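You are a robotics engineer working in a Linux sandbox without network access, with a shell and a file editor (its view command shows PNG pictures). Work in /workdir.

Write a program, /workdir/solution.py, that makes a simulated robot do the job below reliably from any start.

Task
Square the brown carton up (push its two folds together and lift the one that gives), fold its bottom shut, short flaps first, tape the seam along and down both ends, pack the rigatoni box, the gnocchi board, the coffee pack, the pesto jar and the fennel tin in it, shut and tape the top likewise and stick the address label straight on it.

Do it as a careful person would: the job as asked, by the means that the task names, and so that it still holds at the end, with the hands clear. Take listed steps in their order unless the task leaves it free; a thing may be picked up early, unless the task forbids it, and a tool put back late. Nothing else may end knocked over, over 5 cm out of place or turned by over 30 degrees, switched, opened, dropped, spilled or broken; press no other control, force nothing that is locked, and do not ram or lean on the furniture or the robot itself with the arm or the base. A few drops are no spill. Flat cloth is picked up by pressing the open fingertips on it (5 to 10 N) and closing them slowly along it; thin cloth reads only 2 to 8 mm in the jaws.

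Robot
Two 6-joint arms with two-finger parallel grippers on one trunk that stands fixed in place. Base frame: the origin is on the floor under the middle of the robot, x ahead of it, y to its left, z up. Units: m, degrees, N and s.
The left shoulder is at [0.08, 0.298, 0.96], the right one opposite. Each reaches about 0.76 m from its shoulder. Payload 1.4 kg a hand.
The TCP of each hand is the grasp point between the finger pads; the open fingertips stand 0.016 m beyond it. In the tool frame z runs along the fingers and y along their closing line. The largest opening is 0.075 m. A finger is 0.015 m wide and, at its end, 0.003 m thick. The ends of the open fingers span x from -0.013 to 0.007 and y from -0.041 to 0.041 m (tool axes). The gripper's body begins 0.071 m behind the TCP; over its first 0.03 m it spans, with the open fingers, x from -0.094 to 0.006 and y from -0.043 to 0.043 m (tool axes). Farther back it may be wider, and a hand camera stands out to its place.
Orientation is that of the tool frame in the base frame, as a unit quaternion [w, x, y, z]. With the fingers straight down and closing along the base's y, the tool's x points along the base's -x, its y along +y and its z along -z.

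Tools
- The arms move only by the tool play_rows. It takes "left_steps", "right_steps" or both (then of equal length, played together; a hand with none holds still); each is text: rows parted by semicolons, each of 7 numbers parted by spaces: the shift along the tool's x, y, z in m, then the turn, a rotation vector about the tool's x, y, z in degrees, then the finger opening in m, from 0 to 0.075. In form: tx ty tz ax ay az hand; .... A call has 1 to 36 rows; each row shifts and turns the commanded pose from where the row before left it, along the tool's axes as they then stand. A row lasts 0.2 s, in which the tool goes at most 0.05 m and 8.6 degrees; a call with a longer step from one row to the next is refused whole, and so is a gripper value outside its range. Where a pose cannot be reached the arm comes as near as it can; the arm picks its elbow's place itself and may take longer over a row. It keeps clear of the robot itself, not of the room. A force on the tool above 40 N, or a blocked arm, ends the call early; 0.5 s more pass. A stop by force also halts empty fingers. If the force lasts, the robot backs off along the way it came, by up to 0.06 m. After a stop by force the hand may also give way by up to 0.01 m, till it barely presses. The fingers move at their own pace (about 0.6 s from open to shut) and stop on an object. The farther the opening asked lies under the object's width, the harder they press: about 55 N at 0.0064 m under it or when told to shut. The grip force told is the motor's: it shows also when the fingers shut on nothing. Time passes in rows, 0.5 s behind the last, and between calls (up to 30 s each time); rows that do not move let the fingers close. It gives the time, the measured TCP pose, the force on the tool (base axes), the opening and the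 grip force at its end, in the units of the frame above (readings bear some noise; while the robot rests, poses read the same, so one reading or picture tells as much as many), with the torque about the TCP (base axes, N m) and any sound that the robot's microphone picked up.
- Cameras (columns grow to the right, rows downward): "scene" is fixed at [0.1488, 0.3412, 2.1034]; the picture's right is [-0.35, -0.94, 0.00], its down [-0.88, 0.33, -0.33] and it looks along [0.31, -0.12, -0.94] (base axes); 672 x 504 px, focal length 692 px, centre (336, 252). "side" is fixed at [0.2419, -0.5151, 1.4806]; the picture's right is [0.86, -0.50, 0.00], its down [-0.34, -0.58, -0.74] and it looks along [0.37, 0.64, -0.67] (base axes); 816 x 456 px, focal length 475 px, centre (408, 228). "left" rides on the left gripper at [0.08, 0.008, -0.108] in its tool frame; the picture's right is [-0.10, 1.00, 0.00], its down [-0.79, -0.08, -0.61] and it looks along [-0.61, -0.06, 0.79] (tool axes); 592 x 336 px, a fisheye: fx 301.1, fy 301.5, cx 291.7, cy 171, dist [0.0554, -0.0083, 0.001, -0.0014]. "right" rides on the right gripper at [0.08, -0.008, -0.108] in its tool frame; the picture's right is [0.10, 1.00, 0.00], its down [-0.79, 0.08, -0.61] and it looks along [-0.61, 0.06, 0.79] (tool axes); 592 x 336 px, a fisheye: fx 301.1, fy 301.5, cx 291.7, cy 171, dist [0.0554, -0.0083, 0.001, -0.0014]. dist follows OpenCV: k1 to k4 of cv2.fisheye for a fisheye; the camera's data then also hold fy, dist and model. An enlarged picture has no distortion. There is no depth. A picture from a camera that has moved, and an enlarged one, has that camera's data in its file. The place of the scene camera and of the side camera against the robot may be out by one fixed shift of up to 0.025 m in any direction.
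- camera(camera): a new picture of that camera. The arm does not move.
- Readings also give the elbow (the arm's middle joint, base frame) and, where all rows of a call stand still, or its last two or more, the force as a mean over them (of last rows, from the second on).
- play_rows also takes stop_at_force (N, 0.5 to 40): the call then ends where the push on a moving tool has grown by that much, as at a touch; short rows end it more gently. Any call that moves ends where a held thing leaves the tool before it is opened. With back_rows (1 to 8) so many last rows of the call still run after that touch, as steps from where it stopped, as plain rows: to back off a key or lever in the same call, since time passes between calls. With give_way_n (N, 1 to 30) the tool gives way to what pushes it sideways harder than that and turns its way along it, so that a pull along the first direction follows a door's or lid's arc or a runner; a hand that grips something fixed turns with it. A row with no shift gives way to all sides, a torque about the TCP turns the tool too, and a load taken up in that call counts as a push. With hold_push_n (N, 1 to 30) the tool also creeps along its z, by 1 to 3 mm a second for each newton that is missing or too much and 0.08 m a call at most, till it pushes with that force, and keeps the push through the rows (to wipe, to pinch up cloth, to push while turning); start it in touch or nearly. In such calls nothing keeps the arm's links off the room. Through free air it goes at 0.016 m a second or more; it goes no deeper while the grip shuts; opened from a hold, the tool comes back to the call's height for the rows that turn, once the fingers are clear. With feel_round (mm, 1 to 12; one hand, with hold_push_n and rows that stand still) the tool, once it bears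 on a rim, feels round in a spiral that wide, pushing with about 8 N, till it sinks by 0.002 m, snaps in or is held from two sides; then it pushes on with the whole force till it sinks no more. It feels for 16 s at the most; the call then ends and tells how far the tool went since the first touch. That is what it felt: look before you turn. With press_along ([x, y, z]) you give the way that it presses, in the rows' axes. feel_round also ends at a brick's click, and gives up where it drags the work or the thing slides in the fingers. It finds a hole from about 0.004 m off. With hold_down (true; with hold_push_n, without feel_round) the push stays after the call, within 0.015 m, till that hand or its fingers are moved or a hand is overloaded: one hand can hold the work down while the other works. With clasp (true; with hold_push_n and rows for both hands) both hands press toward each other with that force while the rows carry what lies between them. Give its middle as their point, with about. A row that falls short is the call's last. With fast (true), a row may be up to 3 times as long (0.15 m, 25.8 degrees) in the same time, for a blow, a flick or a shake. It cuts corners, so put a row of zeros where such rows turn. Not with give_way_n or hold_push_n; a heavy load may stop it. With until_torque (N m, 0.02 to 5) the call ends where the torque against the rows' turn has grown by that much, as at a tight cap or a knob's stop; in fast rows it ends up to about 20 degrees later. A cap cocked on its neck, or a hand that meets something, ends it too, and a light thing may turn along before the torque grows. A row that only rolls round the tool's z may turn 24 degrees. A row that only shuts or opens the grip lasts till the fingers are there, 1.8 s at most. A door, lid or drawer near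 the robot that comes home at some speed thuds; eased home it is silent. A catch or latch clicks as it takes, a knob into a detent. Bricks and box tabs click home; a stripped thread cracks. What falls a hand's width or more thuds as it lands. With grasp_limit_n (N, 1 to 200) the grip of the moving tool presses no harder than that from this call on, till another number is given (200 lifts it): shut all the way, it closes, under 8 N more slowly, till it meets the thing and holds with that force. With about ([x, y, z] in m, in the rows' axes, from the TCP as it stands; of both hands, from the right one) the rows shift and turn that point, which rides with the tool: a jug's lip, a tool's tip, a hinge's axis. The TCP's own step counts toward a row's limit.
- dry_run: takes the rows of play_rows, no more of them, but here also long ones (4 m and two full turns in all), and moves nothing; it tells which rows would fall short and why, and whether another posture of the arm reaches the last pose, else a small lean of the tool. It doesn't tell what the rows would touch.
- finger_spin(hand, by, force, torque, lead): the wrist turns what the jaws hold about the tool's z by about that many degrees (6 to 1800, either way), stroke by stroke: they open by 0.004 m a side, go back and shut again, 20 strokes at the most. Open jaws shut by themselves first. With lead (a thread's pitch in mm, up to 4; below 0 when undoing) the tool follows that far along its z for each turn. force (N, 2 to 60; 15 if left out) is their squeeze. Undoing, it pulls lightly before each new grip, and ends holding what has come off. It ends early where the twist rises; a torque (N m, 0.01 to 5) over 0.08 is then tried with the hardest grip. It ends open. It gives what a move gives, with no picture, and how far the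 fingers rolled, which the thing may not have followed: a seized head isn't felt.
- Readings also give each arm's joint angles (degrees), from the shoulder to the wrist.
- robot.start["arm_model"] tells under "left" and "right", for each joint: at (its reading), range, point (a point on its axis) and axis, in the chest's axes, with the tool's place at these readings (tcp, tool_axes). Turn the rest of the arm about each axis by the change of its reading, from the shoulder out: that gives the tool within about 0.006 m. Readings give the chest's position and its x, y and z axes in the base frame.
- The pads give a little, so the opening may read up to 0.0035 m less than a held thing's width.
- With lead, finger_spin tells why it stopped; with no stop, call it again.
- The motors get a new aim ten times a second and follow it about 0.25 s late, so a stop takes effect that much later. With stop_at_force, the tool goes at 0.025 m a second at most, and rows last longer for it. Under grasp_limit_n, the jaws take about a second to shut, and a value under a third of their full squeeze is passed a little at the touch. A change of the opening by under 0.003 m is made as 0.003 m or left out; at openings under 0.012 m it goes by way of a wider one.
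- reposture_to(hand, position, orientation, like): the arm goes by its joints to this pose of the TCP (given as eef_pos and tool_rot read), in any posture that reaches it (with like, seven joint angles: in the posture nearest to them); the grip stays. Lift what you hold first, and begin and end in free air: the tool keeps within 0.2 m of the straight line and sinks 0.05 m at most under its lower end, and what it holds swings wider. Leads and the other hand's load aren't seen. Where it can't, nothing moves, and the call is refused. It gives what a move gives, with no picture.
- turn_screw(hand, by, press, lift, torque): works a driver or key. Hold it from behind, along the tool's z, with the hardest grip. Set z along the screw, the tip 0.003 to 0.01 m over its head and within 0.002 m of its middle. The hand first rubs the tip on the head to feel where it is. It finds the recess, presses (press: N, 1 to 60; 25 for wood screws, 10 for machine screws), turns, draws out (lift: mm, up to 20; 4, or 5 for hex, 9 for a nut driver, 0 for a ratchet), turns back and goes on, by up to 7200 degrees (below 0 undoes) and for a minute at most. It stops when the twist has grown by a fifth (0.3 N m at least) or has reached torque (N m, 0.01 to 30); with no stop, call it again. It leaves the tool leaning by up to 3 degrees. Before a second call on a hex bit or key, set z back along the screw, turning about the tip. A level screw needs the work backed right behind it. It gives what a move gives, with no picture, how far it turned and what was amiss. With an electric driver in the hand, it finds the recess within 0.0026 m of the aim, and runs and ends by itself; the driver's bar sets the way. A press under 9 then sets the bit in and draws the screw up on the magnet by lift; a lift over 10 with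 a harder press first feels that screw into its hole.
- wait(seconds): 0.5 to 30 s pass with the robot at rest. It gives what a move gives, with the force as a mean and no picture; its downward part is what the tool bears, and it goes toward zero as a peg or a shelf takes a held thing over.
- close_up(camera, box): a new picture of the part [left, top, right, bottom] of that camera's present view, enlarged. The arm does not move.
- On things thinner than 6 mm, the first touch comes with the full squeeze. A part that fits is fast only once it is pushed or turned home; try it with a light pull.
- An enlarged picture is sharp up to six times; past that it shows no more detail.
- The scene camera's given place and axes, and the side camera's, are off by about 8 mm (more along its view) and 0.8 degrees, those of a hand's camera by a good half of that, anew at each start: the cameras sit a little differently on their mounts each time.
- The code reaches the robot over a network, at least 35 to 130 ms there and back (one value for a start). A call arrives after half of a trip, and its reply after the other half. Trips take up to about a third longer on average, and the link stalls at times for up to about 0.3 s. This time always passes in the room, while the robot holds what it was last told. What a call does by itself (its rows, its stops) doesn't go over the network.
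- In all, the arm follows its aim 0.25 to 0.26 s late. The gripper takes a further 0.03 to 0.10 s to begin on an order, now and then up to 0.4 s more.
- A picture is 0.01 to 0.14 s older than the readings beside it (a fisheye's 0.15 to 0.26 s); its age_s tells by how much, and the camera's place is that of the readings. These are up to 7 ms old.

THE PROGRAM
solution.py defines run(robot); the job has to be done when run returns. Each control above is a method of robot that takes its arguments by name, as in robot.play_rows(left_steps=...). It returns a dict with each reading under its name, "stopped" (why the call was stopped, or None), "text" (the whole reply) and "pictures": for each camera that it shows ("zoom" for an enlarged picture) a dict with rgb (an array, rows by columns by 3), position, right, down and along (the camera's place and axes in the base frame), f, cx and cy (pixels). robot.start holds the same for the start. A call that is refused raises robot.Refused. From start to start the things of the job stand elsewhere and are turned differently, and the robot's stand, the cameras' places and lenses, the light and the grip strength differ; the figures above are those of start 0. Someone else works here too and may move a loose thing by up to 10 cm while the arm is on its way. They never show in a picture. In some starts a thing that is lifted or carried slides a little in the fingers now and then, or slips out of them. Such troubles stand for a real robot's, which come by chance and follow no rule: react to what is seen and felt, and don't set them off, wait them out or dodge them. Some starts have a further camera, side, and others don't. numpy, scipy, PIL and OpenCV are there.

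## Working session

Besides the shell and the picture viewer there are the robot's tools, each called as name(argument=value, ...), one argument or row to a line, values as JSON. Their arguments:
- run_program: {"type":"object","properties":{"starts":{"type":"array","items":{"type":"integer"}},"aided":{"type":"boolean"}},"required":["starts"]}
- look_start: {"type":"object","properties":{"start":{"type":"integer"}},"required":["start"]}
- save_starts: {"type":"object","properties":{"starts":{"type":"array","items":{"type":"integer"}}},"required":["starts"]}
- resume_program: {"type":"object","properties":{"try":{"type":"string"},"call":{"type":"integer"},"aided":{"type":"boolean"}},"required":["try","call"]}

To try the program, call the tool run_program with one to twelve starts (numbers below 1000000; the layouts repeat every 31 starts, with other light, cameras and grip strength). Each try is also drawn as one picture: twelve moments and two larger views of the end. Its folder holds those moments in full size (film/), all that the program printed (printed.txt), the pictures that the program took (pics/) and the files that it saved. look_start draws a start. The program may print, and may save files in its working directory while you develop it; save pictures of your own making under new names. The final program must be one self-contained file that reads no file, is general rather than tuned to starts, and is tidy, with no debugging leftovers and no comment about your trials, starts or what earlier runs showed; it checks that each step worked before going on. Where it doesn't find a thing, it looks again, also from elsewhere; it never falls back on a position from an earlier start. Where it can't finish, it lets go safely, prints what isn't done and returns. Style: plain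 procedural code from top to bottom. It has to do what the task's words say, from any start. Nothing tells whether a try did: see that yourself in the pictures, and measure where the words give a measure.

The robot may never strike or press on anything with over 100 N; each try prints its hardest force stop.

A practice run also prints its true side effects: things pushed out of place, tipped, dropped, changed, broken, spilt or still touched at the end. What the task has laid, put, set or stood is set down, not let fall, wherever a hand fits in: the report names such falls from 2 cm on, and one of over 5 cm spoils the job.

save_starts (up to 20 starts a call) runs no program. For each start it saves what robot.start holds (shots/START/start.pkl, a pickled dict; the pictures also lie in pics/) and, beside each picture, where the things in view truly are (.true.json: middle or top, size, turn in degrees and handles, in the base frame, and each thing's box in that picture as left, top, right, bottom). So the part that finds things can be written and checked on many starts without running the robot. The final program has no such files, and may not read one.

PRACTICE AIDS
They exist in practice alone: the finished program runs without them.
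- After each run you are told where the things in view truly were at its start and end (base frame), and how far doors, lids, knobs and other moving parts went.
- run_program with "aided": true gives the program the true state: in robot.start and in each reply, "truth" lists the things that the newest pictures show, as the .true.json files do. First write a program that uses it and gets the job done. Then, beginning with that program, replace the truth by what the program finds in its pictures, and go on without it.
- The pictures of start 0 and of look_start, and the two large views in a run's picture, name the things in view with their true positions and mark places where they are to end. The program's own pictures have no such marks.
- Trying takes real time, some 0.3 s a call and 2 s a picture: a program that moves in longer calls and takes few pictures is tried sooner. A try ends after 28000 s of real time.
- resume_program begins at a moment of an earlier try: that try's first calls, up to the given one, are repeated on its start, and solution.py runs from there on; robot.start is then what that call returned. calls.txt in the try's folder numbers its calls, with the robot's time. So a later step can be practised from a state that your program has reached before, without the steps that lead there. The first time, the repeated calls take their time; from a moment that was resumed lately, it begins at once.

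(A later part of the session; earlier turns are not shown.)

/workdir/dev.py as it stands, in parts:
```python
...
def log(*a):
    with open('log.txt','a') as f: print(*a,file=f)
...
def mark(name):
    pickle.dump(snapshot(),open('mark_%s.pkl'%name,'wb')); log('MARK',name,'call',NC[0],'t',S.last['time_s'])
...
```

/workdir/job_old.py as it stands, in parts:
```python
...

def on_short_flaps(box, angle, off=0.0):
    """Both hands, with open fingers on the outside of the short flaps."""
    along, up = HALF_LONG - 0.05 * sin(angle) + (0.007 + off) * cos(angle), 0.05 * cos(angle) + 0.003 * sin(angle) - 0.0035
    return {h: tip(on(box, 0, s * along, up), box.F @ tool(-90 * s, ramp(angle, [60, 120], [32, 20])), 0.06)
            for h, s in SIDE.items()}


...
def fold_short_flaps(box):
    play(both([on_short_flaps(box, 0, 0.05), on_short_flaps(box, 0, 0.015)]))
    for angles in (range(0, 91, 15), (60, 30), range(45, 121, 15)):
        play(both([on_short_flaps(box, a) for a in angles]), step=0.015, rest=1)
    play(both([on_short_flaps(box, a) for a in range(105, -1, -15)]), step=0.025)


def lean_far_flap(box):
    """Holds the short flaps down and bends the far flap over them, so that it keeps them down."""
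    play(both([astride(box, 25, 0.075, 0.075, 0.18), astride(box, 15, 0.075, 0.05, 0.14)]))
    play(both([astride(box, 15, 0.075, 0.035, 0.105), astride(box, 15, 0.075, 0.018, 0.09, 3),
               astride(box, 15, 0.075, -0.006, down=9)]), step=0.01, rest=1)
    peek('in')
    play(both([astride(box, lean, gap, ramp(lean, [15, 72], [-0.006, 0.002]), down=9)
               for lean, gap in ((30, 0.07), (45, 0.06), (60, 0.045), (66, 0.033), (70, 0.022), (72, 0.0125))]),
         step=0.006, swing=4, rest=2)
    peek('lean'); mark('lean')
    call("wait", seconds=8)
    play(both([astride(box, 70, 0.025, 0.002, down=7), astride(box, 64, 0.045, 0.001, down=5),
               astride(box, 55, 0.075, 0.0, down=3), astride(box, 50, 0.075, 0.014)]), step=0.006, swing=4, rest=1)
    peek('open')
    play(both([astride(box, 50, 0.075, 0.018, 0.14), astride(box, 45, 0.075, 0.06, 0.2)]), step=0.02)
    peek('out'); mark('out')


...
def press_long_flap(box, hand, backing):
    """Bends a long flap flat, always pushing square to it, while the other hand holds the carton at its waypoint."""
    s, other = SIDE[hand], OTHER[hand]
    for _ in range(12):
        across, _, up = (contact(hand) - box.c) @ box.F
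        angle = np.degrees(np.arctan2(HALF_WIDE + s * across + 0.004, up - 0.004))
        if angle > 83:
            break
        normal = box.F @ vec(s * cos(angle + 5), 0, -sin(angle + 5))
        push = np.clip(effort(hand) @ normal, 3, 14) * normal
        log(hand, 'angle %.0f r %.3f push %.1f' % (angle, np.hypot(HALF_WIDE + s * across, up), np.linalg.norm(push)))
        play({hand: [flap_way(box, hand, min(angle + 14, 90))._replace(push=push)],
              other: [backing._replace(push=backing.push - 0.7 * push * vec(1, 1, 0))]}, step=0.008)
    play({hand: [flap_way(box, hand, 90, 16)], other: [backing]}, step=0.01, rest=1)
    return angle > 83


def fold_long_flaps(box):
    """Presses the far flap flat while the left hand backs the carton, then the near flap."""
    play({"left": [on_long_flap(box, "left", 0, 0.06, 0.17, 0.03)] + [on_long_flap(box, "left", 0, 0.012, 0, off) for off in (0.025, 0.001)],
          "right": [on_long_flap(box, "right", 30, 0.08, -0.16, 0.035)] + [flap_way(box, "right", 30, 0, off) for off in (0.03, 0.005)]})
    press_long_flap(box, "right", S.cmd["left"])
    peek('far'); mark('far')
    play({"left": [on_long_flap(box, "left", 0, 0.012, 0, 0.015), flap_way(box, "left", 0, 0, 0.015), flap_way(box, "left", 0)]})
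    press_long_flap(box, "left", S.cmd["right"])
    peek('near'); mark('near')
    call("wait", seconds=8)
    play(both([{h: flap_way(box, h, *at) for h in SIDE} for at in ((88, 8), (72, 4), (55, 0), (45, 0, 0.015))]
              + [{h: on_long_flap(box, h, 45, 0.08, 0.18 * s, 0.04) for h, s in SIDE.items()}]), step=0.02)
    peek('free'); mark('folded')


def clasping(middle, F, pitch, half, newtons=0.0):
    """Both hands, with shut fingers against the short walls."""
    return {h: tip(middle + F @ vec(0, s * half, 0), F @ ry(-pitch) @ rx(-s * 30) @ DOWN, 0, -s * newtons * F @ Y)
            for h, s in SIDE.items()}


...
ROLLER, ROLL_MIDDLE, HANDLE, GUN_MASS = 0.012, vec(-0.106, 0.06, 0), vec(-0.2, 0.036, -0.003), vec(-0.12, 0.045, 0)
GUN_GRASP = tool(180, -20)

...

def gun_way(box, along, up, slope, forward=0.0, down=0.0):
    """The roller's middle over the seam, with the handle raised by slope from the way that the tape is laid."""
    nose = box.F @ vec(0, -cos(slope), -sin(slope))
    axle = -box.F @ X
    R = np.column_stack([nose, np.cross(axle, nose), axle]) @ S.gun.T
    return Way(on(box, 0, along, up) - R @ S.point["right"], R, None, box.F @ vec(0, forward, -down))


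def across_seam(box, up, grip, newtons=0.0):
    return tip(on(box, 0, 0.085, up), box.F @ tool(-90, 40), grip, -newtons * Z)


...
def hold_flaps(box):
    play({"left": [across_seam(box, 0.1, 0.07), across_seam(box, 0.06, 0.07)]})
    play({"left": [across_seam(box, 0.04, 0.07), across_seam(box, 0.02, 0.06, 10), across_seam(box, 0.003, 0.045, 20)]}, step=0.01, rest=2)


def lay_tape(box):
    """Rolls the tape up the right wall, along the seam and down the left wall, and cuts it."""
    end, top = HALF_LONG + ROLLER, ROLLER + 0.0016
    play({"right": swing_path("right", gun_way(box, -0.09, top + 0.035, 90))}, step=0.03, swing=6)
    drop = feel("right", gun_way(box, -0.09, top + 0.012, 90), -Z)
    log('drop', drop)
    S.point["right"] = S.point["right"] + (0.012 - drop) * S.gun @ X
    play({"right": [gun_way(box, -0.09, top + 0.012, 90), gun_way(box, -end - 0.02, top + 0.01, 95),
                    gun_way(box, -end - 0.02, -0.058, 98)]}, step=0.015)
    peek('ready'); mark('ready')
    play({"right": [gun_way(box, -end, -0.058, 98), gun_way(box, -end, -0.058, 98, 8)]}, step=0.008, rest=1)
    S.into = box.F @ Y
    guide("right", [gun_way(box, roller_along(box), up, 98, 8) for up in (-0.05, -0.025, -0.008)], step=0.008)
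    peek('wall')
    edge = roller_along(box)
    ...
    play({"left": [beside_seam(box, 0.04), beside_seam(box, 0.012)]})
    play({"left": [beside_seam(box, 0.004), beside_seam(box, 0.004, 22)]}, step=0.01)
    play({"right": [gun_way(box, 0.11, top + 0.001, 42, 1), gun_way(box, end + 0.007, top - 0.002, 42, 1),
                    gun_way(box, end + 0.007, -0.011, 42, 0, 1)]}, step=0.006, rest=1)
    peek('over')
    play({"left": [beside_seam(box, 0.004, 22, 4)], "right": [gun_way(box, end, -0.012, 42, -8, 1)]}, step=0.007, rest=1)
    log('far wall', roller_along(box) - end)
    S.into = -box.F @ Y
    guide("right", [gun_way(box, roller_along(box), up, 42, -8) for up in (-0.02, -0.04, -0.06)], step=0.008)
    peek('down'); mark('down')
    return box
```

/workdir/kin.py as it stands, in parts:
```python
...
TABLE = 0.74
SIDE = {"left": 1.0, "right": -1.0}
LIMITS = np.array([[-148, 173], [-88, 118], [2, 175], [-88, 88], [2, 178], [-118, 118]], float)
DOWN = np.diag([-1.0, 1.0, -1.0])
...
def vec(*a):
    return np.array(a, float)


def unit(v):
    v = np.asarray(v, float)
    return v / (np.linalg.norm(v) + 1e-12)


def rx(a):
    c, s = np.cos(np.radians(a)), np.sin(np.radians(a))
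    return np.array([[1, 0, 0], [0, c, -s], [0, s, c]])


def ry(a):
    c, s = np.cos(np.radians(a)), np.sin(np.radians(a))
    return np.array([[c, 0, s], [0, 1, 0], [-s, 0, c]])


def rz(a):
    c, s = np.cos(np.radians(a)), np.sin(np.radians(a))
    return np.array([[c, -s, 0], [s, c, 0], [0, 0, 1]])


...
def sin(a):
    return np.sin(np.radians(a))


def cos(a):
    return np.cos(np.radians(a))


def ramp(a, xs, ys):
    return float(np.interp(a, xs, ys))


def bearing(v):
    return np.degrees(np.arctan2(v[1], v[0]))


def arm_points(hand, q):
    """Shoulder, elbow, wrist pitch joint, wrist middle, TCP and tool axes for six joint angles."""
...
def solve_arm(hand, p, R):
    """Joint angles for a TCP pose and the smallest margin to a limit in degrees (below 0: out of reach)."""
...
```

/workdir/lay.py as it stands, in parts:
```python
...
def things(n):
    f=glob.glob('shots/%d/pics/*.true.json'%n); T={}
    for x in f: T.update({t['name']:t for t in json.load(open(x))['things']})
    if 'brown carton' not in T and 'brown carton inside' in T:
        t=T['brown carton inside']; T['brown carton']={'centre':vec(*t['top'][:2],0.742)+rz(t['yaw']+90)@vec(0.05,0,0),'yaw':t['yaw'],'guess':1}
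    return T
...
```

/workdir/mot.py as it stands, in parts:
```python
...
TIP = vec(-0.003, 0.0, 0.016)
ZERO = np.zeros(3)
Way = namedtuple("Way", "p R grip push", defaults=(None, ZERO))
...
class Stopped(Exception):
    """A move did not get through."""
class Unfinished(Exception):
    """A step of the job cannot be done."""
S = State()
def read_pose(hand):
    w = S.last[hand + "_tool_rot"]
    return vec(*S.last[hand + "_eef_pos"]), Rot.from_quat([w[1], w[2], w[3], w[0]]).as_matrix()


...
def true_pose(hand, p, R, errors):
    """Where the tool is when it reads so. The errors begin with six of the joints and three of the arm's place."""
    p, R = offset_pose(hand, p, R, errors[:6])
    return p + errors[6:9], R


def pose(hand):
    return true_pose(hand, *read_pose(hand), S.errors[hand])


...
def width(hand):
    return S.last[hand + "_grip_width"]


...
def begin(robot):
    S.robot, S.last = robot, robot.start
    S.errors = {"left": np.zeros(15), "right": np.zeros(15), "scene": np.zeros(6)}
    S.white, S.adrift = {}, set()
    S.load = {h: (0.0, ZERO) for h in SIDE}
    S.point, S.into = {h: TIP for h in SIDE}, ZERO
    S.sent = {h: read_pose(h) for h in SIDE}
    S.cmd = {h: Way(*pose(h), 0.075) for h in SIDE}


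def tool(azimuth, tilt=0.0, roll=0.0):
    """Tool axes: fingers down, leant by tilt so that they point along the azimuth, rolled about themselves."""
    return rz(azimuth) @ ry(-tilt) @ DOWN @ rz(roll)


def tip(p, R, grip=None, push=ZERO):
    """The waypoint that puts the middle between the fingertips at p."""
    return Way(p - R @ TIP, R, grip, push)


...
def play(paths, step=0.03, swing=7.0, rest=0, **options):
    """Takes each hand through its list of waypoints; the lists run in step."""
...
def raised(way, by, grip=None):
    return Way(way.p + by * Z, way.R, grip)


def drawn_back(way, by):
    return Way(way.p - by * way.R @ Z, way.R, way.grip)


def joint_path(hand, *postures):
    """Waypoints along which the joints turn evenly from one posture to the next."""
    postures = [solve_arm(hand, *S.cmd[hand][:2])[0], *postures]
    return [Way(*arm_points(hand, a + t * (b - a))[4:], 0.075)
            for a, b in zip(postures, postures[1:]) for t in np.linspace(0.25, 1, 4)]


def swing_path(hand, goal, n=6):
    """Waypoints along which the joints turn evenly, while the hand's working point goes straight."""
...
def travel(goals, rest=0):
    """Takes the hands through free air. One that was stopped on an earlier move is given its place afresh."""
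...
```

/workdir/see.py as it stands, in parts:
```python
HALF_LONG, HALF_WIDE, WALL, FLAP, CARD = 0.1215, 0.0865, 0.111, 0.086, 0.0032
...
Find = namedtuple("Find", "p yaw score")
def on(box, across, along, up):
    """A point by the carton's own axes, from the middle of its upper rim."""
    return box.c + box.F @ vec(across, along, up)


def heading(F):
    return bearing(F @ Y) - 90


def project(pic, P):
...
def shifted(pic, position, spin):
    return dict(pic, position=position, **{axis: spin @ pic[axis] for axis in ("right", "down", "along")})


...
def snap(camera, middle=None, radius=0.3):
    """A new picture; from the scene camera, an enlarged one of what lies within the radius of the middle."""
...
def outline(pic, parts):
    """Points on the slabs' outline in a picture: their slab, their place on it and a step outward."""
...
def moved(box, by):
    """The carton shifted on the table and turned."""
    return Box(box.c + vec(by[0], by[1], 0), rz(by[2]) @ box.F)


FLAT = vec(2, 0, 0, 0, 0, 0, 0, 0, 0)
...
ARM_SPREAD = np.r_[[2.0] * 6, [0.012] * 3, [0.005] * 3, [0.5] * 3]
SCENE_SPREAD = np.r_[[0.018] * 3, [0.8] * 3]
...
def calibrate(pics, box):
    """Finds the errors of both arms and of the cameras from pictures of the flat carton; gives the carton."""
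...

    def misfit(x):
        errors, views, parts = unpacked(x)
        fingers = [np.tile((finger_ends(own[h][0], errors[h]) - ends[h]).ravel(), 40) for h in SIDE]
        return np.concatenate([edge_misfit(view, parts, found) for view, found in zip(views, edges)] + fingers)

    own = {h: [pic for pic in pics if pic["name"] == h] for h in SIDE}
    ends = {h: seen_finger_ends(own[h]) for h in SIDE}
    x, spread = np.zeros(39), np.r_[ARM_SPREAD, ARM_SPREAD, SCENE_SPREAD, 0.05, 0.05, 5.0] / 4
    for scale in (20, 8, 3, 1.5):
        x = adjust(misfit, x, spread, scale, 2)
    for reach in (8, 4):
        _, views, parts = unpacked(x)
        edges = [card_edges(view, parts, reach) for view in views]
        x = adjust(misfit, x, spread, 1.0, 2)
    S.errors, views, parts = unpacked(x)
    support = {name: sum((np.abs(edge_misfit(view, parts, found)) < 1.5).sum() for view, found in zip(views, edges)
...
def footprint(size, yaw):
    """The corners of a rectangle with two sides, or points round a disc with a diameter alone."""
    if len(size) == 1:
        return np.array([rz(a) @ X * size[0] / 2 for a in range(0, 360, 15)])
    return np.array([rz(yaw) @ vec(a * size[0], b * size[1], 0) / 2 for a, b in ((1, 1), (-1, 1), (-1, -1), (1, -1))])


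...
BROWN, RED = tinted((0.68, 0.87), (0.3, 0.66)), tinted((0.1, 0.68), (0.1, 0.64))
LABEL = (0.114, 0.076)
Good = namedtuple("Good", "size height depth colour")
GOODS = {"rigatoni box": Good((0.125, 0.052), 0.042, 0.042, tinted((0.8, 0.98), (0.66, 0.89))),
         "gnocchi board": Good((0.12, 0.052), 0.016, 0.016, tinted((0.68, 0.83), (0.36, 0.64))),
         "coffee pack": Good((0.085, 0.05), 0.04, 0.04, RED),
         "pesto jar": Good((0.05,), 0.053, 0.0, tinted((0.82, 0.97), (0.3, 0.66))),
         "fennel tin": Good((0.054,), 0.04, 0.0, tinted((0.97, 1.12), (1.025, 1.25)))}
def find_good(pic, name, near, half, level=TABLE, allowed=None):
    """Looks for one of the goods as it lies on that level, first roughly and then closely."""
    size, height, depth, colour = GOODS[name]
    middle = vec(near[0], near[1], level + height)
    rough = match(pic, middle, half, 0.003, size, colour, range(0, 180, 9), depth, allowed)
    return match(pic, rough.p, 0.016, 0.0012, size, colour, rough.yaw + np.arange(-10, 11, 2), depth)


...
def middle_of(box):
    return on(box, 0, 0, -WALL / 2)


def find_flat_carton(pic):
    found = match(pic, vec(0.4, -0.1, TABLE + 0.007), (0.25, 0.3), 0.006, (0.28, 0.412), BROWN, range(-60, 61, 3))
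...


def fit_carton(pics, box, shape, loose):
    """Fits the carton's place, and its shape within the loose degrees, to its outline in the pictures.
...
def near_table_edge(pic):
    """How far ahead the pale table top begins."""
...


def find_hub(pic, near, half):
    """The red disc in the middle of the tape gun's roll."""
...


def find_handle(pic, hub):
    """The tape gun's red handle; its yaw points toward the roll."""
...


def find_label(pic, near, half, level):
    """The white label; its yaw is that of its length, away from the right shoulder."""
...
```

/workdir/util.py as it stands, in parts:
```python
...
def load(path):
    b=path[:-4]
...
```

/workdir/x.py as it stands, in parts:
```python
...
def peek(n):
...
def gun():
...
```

View /workdir/v/m.png

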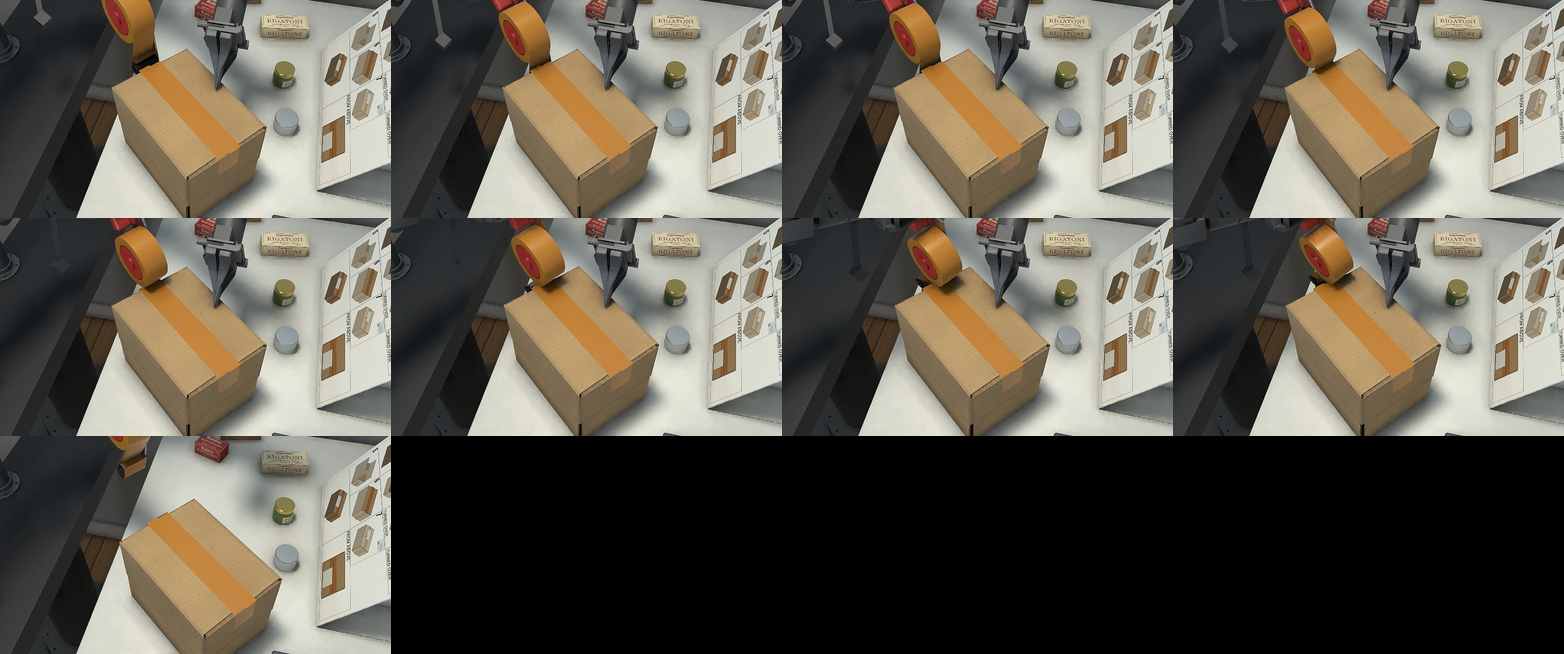

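```bash
cd /workdir && python3 - <<'E'
s=open('see.py').read()
s=s.replace("np.r_[ARM_SPREAD, ARM_SPREAD, SCENE_SPREAD, 0.05, 0.05, 5.0] / 4","np.r_[ARM_SPREAD / 4, ARM_SPREAD / 4, SCENE_SPREAD, 0.05, 0.05, 5.0]")
open('see.py','w').write(s)
E
cat > plan.py <<'E'


CAMERA = vec(0.08, 0, -0.108)
REST = vec(8, -55, 130, 75, 90, 0)
ROLLER, HUB, HANDLE, GUN_MASS = 0.012, vec(-0.106, 0.06, 0), vec(-0.2, 0.036, -0.003), vec(-0.12, 0.045, 0)


def block(middle, yaw, length, breadth, top, bottom=TABLE):
    return vec(middle[0], middle[1], (top + bottom) / 2), rz(yaw), vec(length, breadth, top - bottom) / 2


def loose_blocks(without=None):
    """The goods on the table, the label's feeder and the tape gun."""
    blocks = [block(at.p, at.yaw, GOODS[name].size[0], GOODS[name].size[-1], at.p[2])
              for name, at in S.goods.items() if name != without]
    if S.label:
        blocks.append(block(S.label.p + 0.026 * rz(S.label.yaw) @ X, S.label.yaw, 0.15, 0.14, 0.82))
    if S.gun:
        G = rz(S.gun.yaw)
        blocks += [block(S.gun.p, S.gun.yaw, 0.11, 0.11, 0.8), block(S.gun.p + G @ vec(-0.04, -0.035, 0), S.gun.yaw, 0.32, 0.06, 0.8)]
    return blocks


def room_blocks():
    """The table, the robot's stand, and all that lies to the left of the goods or behind them."""
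    return [block((0.5, 0), 0, 3, 3, TABLE, 0), block((0, 0), 0, 0.316, 0.86, 0.893, 0.82),
            block((0.5, S.left_bound + 0.5), 0, 3, 1, 2), block((S.far_bound + 0.5, 0.5), 0, 1, 1.2, 1.0)]


def carton_block(box):
    return block(box.c, heading(box.F), 2 * HALF_WIDE + 0.01, 2 * HALF_LONG + 0.01, box.c[2] + FLAP)


def gaps(points, blocks):
    """How far each point is from the nearest block."""
    middle, F, half = (np.array(part) for part in zip(*blocks))
    d = np.abs(np.einsum("...mj,mjk->...mk", points[..., None, :] - middle, F)) - half
    return (np.linalg.norm(np.maximum(d, 0), axis=-1) + np.minimum(d.max(-1), 0)).min(-1)


def leeway(hand, way, blocks):
    """The room between the arm and the blocks, and how many degrees its joints have to spare."""
    errors = S.errors[hand]
    q, spare = solve_arm(hand, way.p - errors[6:9], way.R)
    spare = min(spare, (q - errors[:6] - LIMITS[:, 0]).min(), (LIMITS[:, 1] - q + errors[:6]).min(), q[2] - 24)
    if spare < 0:
        return -1.0, spare
    shoulder, elbow, pitch, wrist, _, _ = arm_points(hand, q)
    half = (0.075 if way.grip is None else way.grip) / 2
    fingers = [(x, s * y, z, r) for s in (1, -1) for x, y, z, r in
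               ((0.003, half + 0.001, 0.012, 0.003), (-0.009, half + 0.001, 0.012, 0.003), (-0.004, half + 0.006, -0.015, 0.007),
                (-0.03, half + 0.006, -0.015, 0.007), (-0.012, half + 0.022, -0.058, 0.009), (-0.07, half + 0.022, -0.058, 0.009),
                (-0.005, 0.035, -0.083, 0.012), (-0.083, 0.035, -0.083, 0.012))]
    own = np.array(fingers + [(-0.044, 0, -0.125, 0.032), (-0.044, 0, -0.166, 0.035), (*CAMERA, 0.022)])
    motor = wrist + 0.065 * unit(np.cross(np.cross(Z, pitch - shoulder), pitch - wrist))
    points = np.vstack([way.p + own[:, :3] @ way.R.T, motor, np.linspace(pitch, elbow, 5)])
    return (gaps(points, blocks) - np.r_[own[:, 3], 0.03, [0.042] * 5]).min(), spare


def look_at(hand, target, distance, azimuths, blocks=()):
    """Takes a picture of the target with the hand's camera, from as steeply above as the arm allows."""
    blocks, now = [*blocks, *room_blocks(), *loose_blocks()], solve_arm(hand, *S.cmd[hand][:2])[0]

    def view(azimuth, tilt):
        R = tool(azimuth, tilt - 22)
        way = Way(target - distance * tool(azimuth, tilt) @ Z - R @ CAMERA, R, 0.075)
        gap, spare = leeway(hand, way, blocks)
        return tilt + 0.1 * np.abs(solve_arm(hand, way.p, R)[0] - now).max() + 9999 * max(0, 0.025 - gap) + 50 * max(0, 3 - spare), way

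    travel({hand: min((view(a, t) for a in azimuths for t in range(0, 61, 10)), key=lambda v: v[0])[1]}, rest=1)
    return snap(hand)


def free_spot(ideal, yaw, half=(HALF_WIDE, HALF_LONG), margin=0.02):
    """The place nearest to the ideal one where the carton stands well on the table and clear of other things."""
    shifts = np.arange(-0.16, 0.161, 0.005)
    spots = np.stack(np.meshgrid(ideal[0] + shifts, ideal[1] + shifts, [TABLE + 0.01]), -1).reshape(-1, 3)
    grid = np.array([rz(yaw) @ vec(a * half[0], b * half[1], 0) for a in np.linspace(-1, 1, 7) for b in np.linspace(-1, 1, 9)])
    gap = np.array([gaps(spots + point, loose_blocks()) for point in grid]).min(0)
    near = max(S.edge + 0.09, 0.2 - grid[:, 0].min())
    cost = np.linalg.norm(spots[:, :2] - ideal, axis=1) + 20 * np.maximum(0, margin - gap) + 20 * np.maximum(0, near - spots[:, 0])
    return spots[cost.argmin()]


def watch(box):
    """Puts both hands up beside the carton, with their cameras on it."""
    middle = middle_of(box)
    travel({h: tip(vec(min(middle[0] - 0.07, 0.36), middle[1] + 0.21 * s, middle[2] + 0.17), tool(-65 * s, 28), 0.075)
            for h, s in SIDE.items()}, rest=1)


def carton_pictures(box):
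    return [snap("scene", middle_of(box), 0.25), snap("left"), snap("right")]


def locate(box, upper=(0, 0, 0, 0), lower=0, angle=90):
    """Looks where the carton is and how its walls and upper flaps stand. Gives None if it isn't as expected."""
    watch(box)
    pics = carton_pictures(box)
    shape, loose = vec(angle, *upper, *[lower] * 4), np.r_[6.0, [3.0 + 17 * (0 < a < 90) for a in upper], [2.0 * (lower == 0)] * 4]
    best = fit_carton(pics, box, shape, loose)
    for shift in ((0.06, 0, 0), (-0.06, 0, 0), (0, 0.06, 0), (0, -0.06, 0), (0, 0, 20), (0, 0, -20)):
        if best[2] < 0.6:
            best = max(best, fit_carton(pics, moved(box, shift), shape, loose), key=lambda fit: fit[2])
    return best if best[2] > 0.35 else None
E
cat > job.py <<'E'


OTHER = {"left": "right", "right": "left"}
ON_FLAPS, UPRIGHT = TABLE + FLAP + WALL, TABLE + CARD + WALL


def need(result, what):
    if not result:
        raise Unfinished(what)
    return result


def both(pairs):
    return {h: [pair[h] for pair in pairs] for h in SIDE}


def back_off():
    """Opens the hands and draws them back and up from wherever they are."""
    for hand in SIDE:
        S.point[hand], S.load[hand] = TIP, (0.0, ZERO)
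        way = Way(*pose(hand), max(S.cmd[hand].grip, min(0.075, width(hand) + 0.012)))
        try:
            play({hand: [way, drawn_back(way, 0.05), raised(drawn_back(way, 0.09), max(0.02, 0.98 - way.p[2]))]}, step=0.015)
        except Stopped:
            pass


def tried(action, *args):
    """Runs an action; if a move of it is stopped, the hands back off."""
    try:
        action(*args)
        return True
    except Stopped as why:
        print("Stopped:", why)
        back_off()
        return False


def study_postures(hand, box, count=10):
    """Varied postures of one arm from which its camera sees most of the flat carton's outline."""
    random, s, middle = np.random.default_rng(4), SIDE[hand], middle_of(box)
    corners = middle + footprint((0.28, 0.41), heading(box.F))
    rim = np.array([np.linspace(a, b, 10) for a, b in zip(corners, np.roll(corners, 1, 0))])
    lens, (p0, R0), postures = S.robot.start["pictures"][hand], S.first[hand], []
    for _ in range(20000):
        p = middle + vec(random.uniform(-0.15, 0.1), s * random.uniform(-0.05, 0.28), random.uniform(0.15, 0.3))
        R = (rz(bearing(p - vec(0.06, 0.3 * s, 0))) @ ry(-random.uniform(-15, 45)) @ rx(random.uniform(-45, 45))
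             @ DOWN @ rz(random.uniform(-100, 100)))
        q, spare = solve_arm(hand, p, R)
        eye = p + R @ CAMERA
        if spare < 6 or not 0.26 < p[0] < 0.56 or eye[2] < 0.93 or eye[0] < 0.2 or max(p[1], eye[1]) > 0.34:
            continue
        u, v = (project(shifted(lens, eye, R @ R0.T), rim) - (lens["cx"], 0)).T
        seen = (np.abs(u) < 285) & (v > 5) & ((v < 140) | (v < 280) & ((np.abs(u) > v - 60) | (np.abs(u) < 60)))
        if (seen.sum(0) >= 3).sum() >= 3 and seen.sum() >= 22:
            postures.append(q)
        if len(postures) == count:
            break
    order = [REST]
    while postures:
        order.append(postures.pop(np.argmin([np.abs(q - order[-1]).max() for q in postures])))
    return order[1:]


def study_carton():
    """Finds the flat carton and learns from many views of it how far the arms and cameras are from their readings."""
    play({h: joint_path(h, REST) for h in SIDE}, step=0.04, rest=1)
    for _ in range(3):
        S.overview = snap("scene")
        box = find_flat_carton(S.overview)
        if not box:
            continue
        pics, high = [snap("scene", middle_of(box))], vec(0, -10, -15, 0, 0, 0)
        for hand in SIDE:
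            postures = need(study_postures(hand, box), "the flat carton is out of the hands' sight")
            play({hand: joint_path(hand, (REST + postures[0]) / 2 + high)}, step=0.045, swing=8)
            for q in postures:
                play({hand: joint_path(hand, q)}, step=0.045, swing=8, rest=2)
                pics.append(snap(hand))
            play({hand: joint_path(hand, (REST + q) / 2 + high, REST)}, step=0.045, swing=8)
        box, support = calibrate(pics, box)
        S.cmd = {h: Way(*true_pose(h, *S.sent[h], S.errors[h]), 0.075) for h in SIDE}
        again = fit_carton([snap("scene", middle_of(box))], box, FLAT, np.zeros(9))
        if min(support.values()) > 0.45 and again[2] > 0.4 and np.linalg.norm(again[0].c - box.c) < 0.004:
            return box
    raise Unfinished("the flat carton was not found")


def find_gun(close):
    """Finds the tape gun's hub and yaw; with close, or where the scene camera doesn't show it, by the right hand's camera."""
    near = S.gun.p if S.gun else vec(S.edge + 0.25, -0.45, TABLE + 0.05)
    pic = snap("scene")
    for shift in (0, 0.08, -0.08, 0, None):
        hub = find_hub(pic, near, 0.2)
        handle = find_handle(pic, hub.p)
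        if hub.score > 1.1:
            near = hub.p
        if min(hub.score, handle.score) > 1.1 and not close:
            return Find(handle.p + rz(handle.yaw) @ vec(0.128, 0.024, 0), handle.yaw, handle.score)
        if shift is not None:
            pic, close = look_at("right", near + vec(-0.08, shift * (hub.score < 1.1) - 0.03, 0), 0.27, (-80, 100), S.around), False
    raise Unfinished("the tape gun was not found")


def on_table(P):
    """Where goods may lie: within the left arm's reach."""
    return np.hypot(P[..., 0] - 0.06, P[..., 1] - 0.3) < 0.77


def survey(box):
    """Notes where the table ends and where the other things lie."""
    pic = snap("scene")
    S.edge = min(near_table_edge(pic), middle_of(box)[0] - 0.09)
    flat = [block(middle_of(box), heading(box.F), 0.28, 0.41, 1.0)]
    for name in GOODS:
        found = find_good(pic, name, (0.48, 0.15), (0.29, 0.4), allowed=lambda P: on_table(P) & (gaps(P, flat) > 0.015))
        if found.score > 1.0:
            S.goods[name] = found
    found = find_label(pic, (0.65, -0.3), (0.22, 0.22), LABEL_LEVEL)
    S.label = found if found.score > 1.2 else None
    S.left_bound = max([0.44] + [at.p[1] + 0.03 for at in S.goods.values()])
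    S.far_bound = max([0.68, S.edge + 0.46] + [at.p[0] + 0.05 for at in S.goods.values()])
    S.gun = find_gun(False)


def square_up(box):
    """Pushes the two folds together, lifts the right one, and swings the walls past square so that they stay there."""
    F = rz(heading(box.F))
    under = middle_of(box) * vec(1, 1, 0) + TABLE * Z + 0.085 * F @ Y

    def left(angle, newtons, off=0.0, up=0.0):
        spot = vec(0, 0.127 + off - ramp(angle, [65, 95], [0, 0.03]), up + ramp(angle, [50, 65], [0.001, 0.007]))
        return tip(under + F @ spot, F @ rx(-ramp(angle, [60, 95], [12, 38])) @ DOWN, 0,
                   F @ vec(0, -newtons, -ramp(angle, [40, 60], [4, 0]) * (newtons > 0)))

    def right(angle, newtons, lift=0.006, off=0.0, up=0.0):
        R = ry(-min(12, angle / 5)) @ rx(ramp(angle, [40, 100], [-8, -30])) @ DOWN
        fold = vec(0, -0.12 - off - 0.173 * cos(angle) - 0.003 * sin(angle) - ramp(angle, [65, 95], [0, 0.03]),
                   0.003 + up + 0.173 * sin(angle) - 0.003 * cos(angle) * (angle > 60))
        depth = ramp(angle, [0, 35, 90, 135], [0.006 - lift, 0.012, 0.016, 0.026])
        return tip(under + F @ (fold + R @ vec(0, -0.003 - 0.16 * depth, depth)), F @ R, 0,
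                   newtons * F @ unit(vec(0, 0.24 + 0.17 * cos(angle), -0.17 * sin(angle))))

    travel({"left": left(2, 0, 0.004, 0.1), "right": right(2, 0, 0, 0.008, 0.1)})
    play({"left": [left(2, 0, 0.004, 0.006)], "right": [right(2, 0, 0, 0.008)]}, step=0.02, rest=1)
    play({"left": [left(2, 0.01)]}, step=0.006)
    play({"left": [left(2, newtons) for newtons in (4, 14, 28)],
          "right": [right(2, 5, 0), right(2, 14, 0.002), right(2, 28, 0.01)]}, step=0.008, rest=1)
    peek('push')
    arc = ((10, 22), (20, 16), (35, 10), (50, 8), (60, 6), (70, 5), (80, 5), (90, 4), (100, 4))
    play({"left": [left(*at) for at in arc], "right": [right(*at) for at in arc]}, step=0.012, rest=1)
    peek('hundred')
    last = S.cmd["left"]
    play({"left": [Way(drawn_back(last, by).p + 0.5 * by * F @ Y, last.R) for by in (0.01, 0.06, 0.15)],
          "right": [right(angle, 3) for angle in (104, 110, 116)]}, step=0.015)
    play({"right": [right(angle, 3) for angle in (125, 130, 136, 138)]}, step=0.015, rest=5)
    peek('over')
    play({"right": [right(angle, 0) for angle in range(130, 59, -10)] + [right(60, 0, off=0.02, up=0.08)]}, step=0.025)


def clasping(middle, yaw, pitch, half, newtons=0.0):
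    """Both hands, with shut fingers against the short walls."""
    F = rz(yaw)
    return {h: tip(middle + F @ vec(0, s * half, 0), F @ ry(-pitch) @ rx(-s * 30) @ DOWN, 0, -s * newtons * F @ Y)
            for h, s in SIDE.items()}


def clasp(point, yaw, pitch, newtons):
    travel(clasping(point + 0.1 * Z, yaw, pitch, 0.18))
    play(both([clasping(point, yaw, pitch, 0.145)]))
    play(both([clasping(point, yaw, pitch, 0.124), clasping(point, yaw, pitch, 0.124, newtons)]), step=0.007, rest=2)


def unclasp(point, yaw, pitch):
    play(both([clasping(point, yaw, pitch, 0.124), clasping(point, yaw, pitch, 0.15)]), step=0.012)
    play(both([clasping(point + 0.1 * Z, yaw, max(pitch, 20), 0.19)]))


def tip_over(box, goal, hold):
    """Takes the carton by its short walls at the hold (across, up), turns it a quarter forward and sets it down."""
    a, b, yaws = on(box, hold[0], 0, hold[1]), on(goal, hold[0], 0, hold[1]), (heading(box.F), heading(goal.F))
    clasp(a, yaws[0], 62, 7)
    peek('clasp')
    high = max(a[2], b[2]) + 0.045
    path = [(0, min(high, a[2] + 0.06), 55), (0.6, high, 30), (1, high - 0.01, -5)]
    play(both([clasping(vec(*(a + t * (b - a))[:2], z), ramp(t, [0, 1], yaws), pitch, 0.124, 7) for t, z, pitch in path]),
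         step=0.015, swing=5, rest=2)
    peek('hang')
    play(both([clasping(b, yaws[1], -5, 0.124, 7)]), step=0.008, rest=2)
    unclasp(b, yaws[1], -5)


def shift_carton(box, goal, newtons):
    """Takes the carton between both hands and stands it at another place, turned."""
    a, b, yaws = box.c - 0.04 * Z, goal.c - 0.04 * Z, (heading(box.F), heading(goal.F))
    clasp(a, yaws[0], 52, newtons)
    play(both([clasping(a + t * (b - a) + 0.015 * Z, ramp(t, [0, 1], yaws), 52, 0.124, newtons) for t in np.linspace(0, 1, 8)]),
         step=0.012, swing=5)
    play(both([clasping(b - 0.002 * Z, yaws[1], 52, 0.124, newtons)]), step=0.006, rest=1)
    unclasp(b, yaws[1], 52)


E
python3 - <<'E'
s=open('/workdir/job_old.py').read()
a=s.index('def on_short_flaps'); b=s.index('def clasping')
t=s[a:b]
t=t.replace('''    play(both([on_short_flaps(box, 0, 0.05), on_short_flaps(box, 0, 0.015)]))
''','''    travel(on_short_flaps(box, 0, 0.05))
    play(both([on_short_flaps(box, 0, 0.015)]))
''')
t=t.replace("; mark('lean')","").replace("; mark('out')","").replace("; mark('far')","").replace("; mark('near')","").replace("; mark('folded')","")
t=t.replace("        log(hand, 'angle %.0f r %.3f push %.1f' % (angle, np.hypot(HALF_WIDE + s * across, up), np.linalg.norm(push)))\n","")
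t=t.replace("    return angle > 83\n","")
t+='''def fold_flaps(box):
    fold_short_flaps(box)
    peek('short')
    lean_far_flap(box)
    fold_long_flaps(box)


GUN_GRASP = tool(180, -20)


def at_handle(yaw, hand_yaw, up=0.0, grip=None):
    """The right hand at the handle of the gun, as it lies when turned to that yaw about its roll."""
    return Way(vec(*S.gun.p[:2], TABLE + 0.029 + up) + rz(yaw) @ (HANDLE - HUB), rz(hand_yaw) @ GUN_GRASP, grip)


def gun_yaw_in_reach():
    yaw = S.gun.yaw
    while solve_arm("right", *at_handle(yaw, yaw)[:2])[0][5] - S.errors["right"][5] > 113 and yaw < S.gun.yaw + 40:
        yaw += 1
    return yaw


def fetch_gun():
    """Swings the handle round to where the wrist can take it, grips it and lifts the gun."""
    yaw, held = S.gun.yaw, gun_yaw_in_reach()
    travel({"right": at_handle(yaw, held - 3, 0.14, 0.07)})
    play({"right": [at_handle(yaw, held - 3, up) for up in (0.05, 0)]}, rest=1)
    play({"right": [at_handle((yaw + held) / 2, held, 0, 0.05), at_handle(held, held, 0, 0.035), at_handle(held, held, 0, 0)]},
         step=0.008, rest=4)
    if not 0.018 < width("right") < 0.027:
        raise Stopped("the gun's handle is not in the jaws")
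    S.point["right"] = -GUN_GRASP.T @ HANDLE
    S.load["right"] = (4.8, S.point["right"] + GUN_GRASP.T @ GUN_MASS)
    play({"right": [at_handle(held, held, 0.05)]}, step=0.012)
    play({"right": [at_handle(held, held, 0.24)]})


def return_gun():
    yaw, held = S.gun.yaw, gun_yaw_in_reach()
    play({"right": swing_path("right", at_handle(held, held, 0.24)) + [at_handle(held, held, 0.04)]}, step=0.02, swing=5)
    play({"right": [at_handle(held, held)]}, step=0.008, rest=1)
    S.point["right"], S.load["right"] = TIP, (0.0, ZERO)
    play({"right": [at_handle(held, held, 0, 0.03), at_handle((yaw + held) / 2, held, 0, 0.04),
                    at_handle(yaw - 4, held - 3, 0, 0.05), at_handle(yaw, held - 3, 0, 0.07)]}, step=0.008, rest=1)
    play({"right": [at_handle(yaw, held - 3, 0.05), at_handle(yaw, held, 0.22)]})


'''
a=s.index('def gun_way'); u=s[a:].replace('S.gun.T','GUN_GRASP').replace('S.gun @ X','GUN_GRASP.T @ X')
for m in ('ready','half','top'): u=u.replace("; mark('%s')"%m,"")
u=u.replace('''    play({"left": [across_seam(box, 0.1, 0.07), across_seam(box, 0.06, 0.07)]})
''','''    travel({"left": across_seam(box, 0.1, 0.07)})
    play({"left": [across_seam(box, 0.06, 0.07)]})
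''').replace("(-0.02, -0.04, -0.06)","(-0.02, -0.04, -0.052)").replace("    peek('down'); mark('down')\n","    S.box = box; peek('down'); mark('down')\n")
t+=u
open('/workdir/job.py','a').write(t)
s=open('/workdir/mot.py').read()
s=s.replace('''    S.sent = {h: read_pose(h) for h in SIDE}
''','''    S.first = {h: read_pose(h) for h in SIDE}
    S.sent = dict(S.first)
    S.goods, S.label, S.gun, S.around = {}, None, None, []
''')
open('/workdir/mot.py','w').write(s)
s=open('/workdir/see.py').read()
s=s.replace("LABEL = (0.114, 0.076)\n","LABEL, LABEL_LEVEL = (0.114, 0.076), TABLE + 0.075\n")
open('/workdir/see.py','w').write(s)
E
echo "kin.py mot.py see.py plan.py job.py" > parts.txt; python3 -c "import util"; cat sh.sh; cat runs/048_start9/printed.txt | head -20; head -5 runs/048_start9/calls.txt; grep -h -B2 'head pan' runs/048_start19/trace.txt | head -5 | cut -c1-200
```

```text
#!/bin/bash
# show last run: log, trace (short)
R=$(python3 -c "from util import *;print(last())"); echo $R; date
cat $R/log.txt 2>/dev/null | cut -c1-260
if [ "$1" != "" ]; then grep -v 'close_up\|camera' $R/trace.txt | sed 's/ q \[.*//; s/real=[0-9.]* //; s/{}//' | cut -c1-200 | tail -n $1; fi
1 3.0 s play_rows
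2 3.1 s camera
3 3.4 s camera
4 3.7 s close_up
5 4.0 s camera
    l cmd [0.167 0.25  0.99 ] err [-1. -0.  2.] rot [-0. -0.  0.] ff [0. 0. 0.] F [-1.  1.  1.] w 0.0750 q [25.7, -55.3, 0.0, 129.7, 75.3, 90.4, 0.9]
    r cmd [ 0.167 -0.25   0.99 ] err [-2.  5.  2.] rot [ 0.  0. -0.] ff [0. 0. 0.] F [ 0. -2.  1.] w 0.0750 q [28.7, -54.4, 0.0, 129.4, 75.3, 91.5, 3.4]
    !! None ['head pan, tilt: [7.7, 60.5]']
--
8 play_rows t=6.6 real=5.6 {}
```

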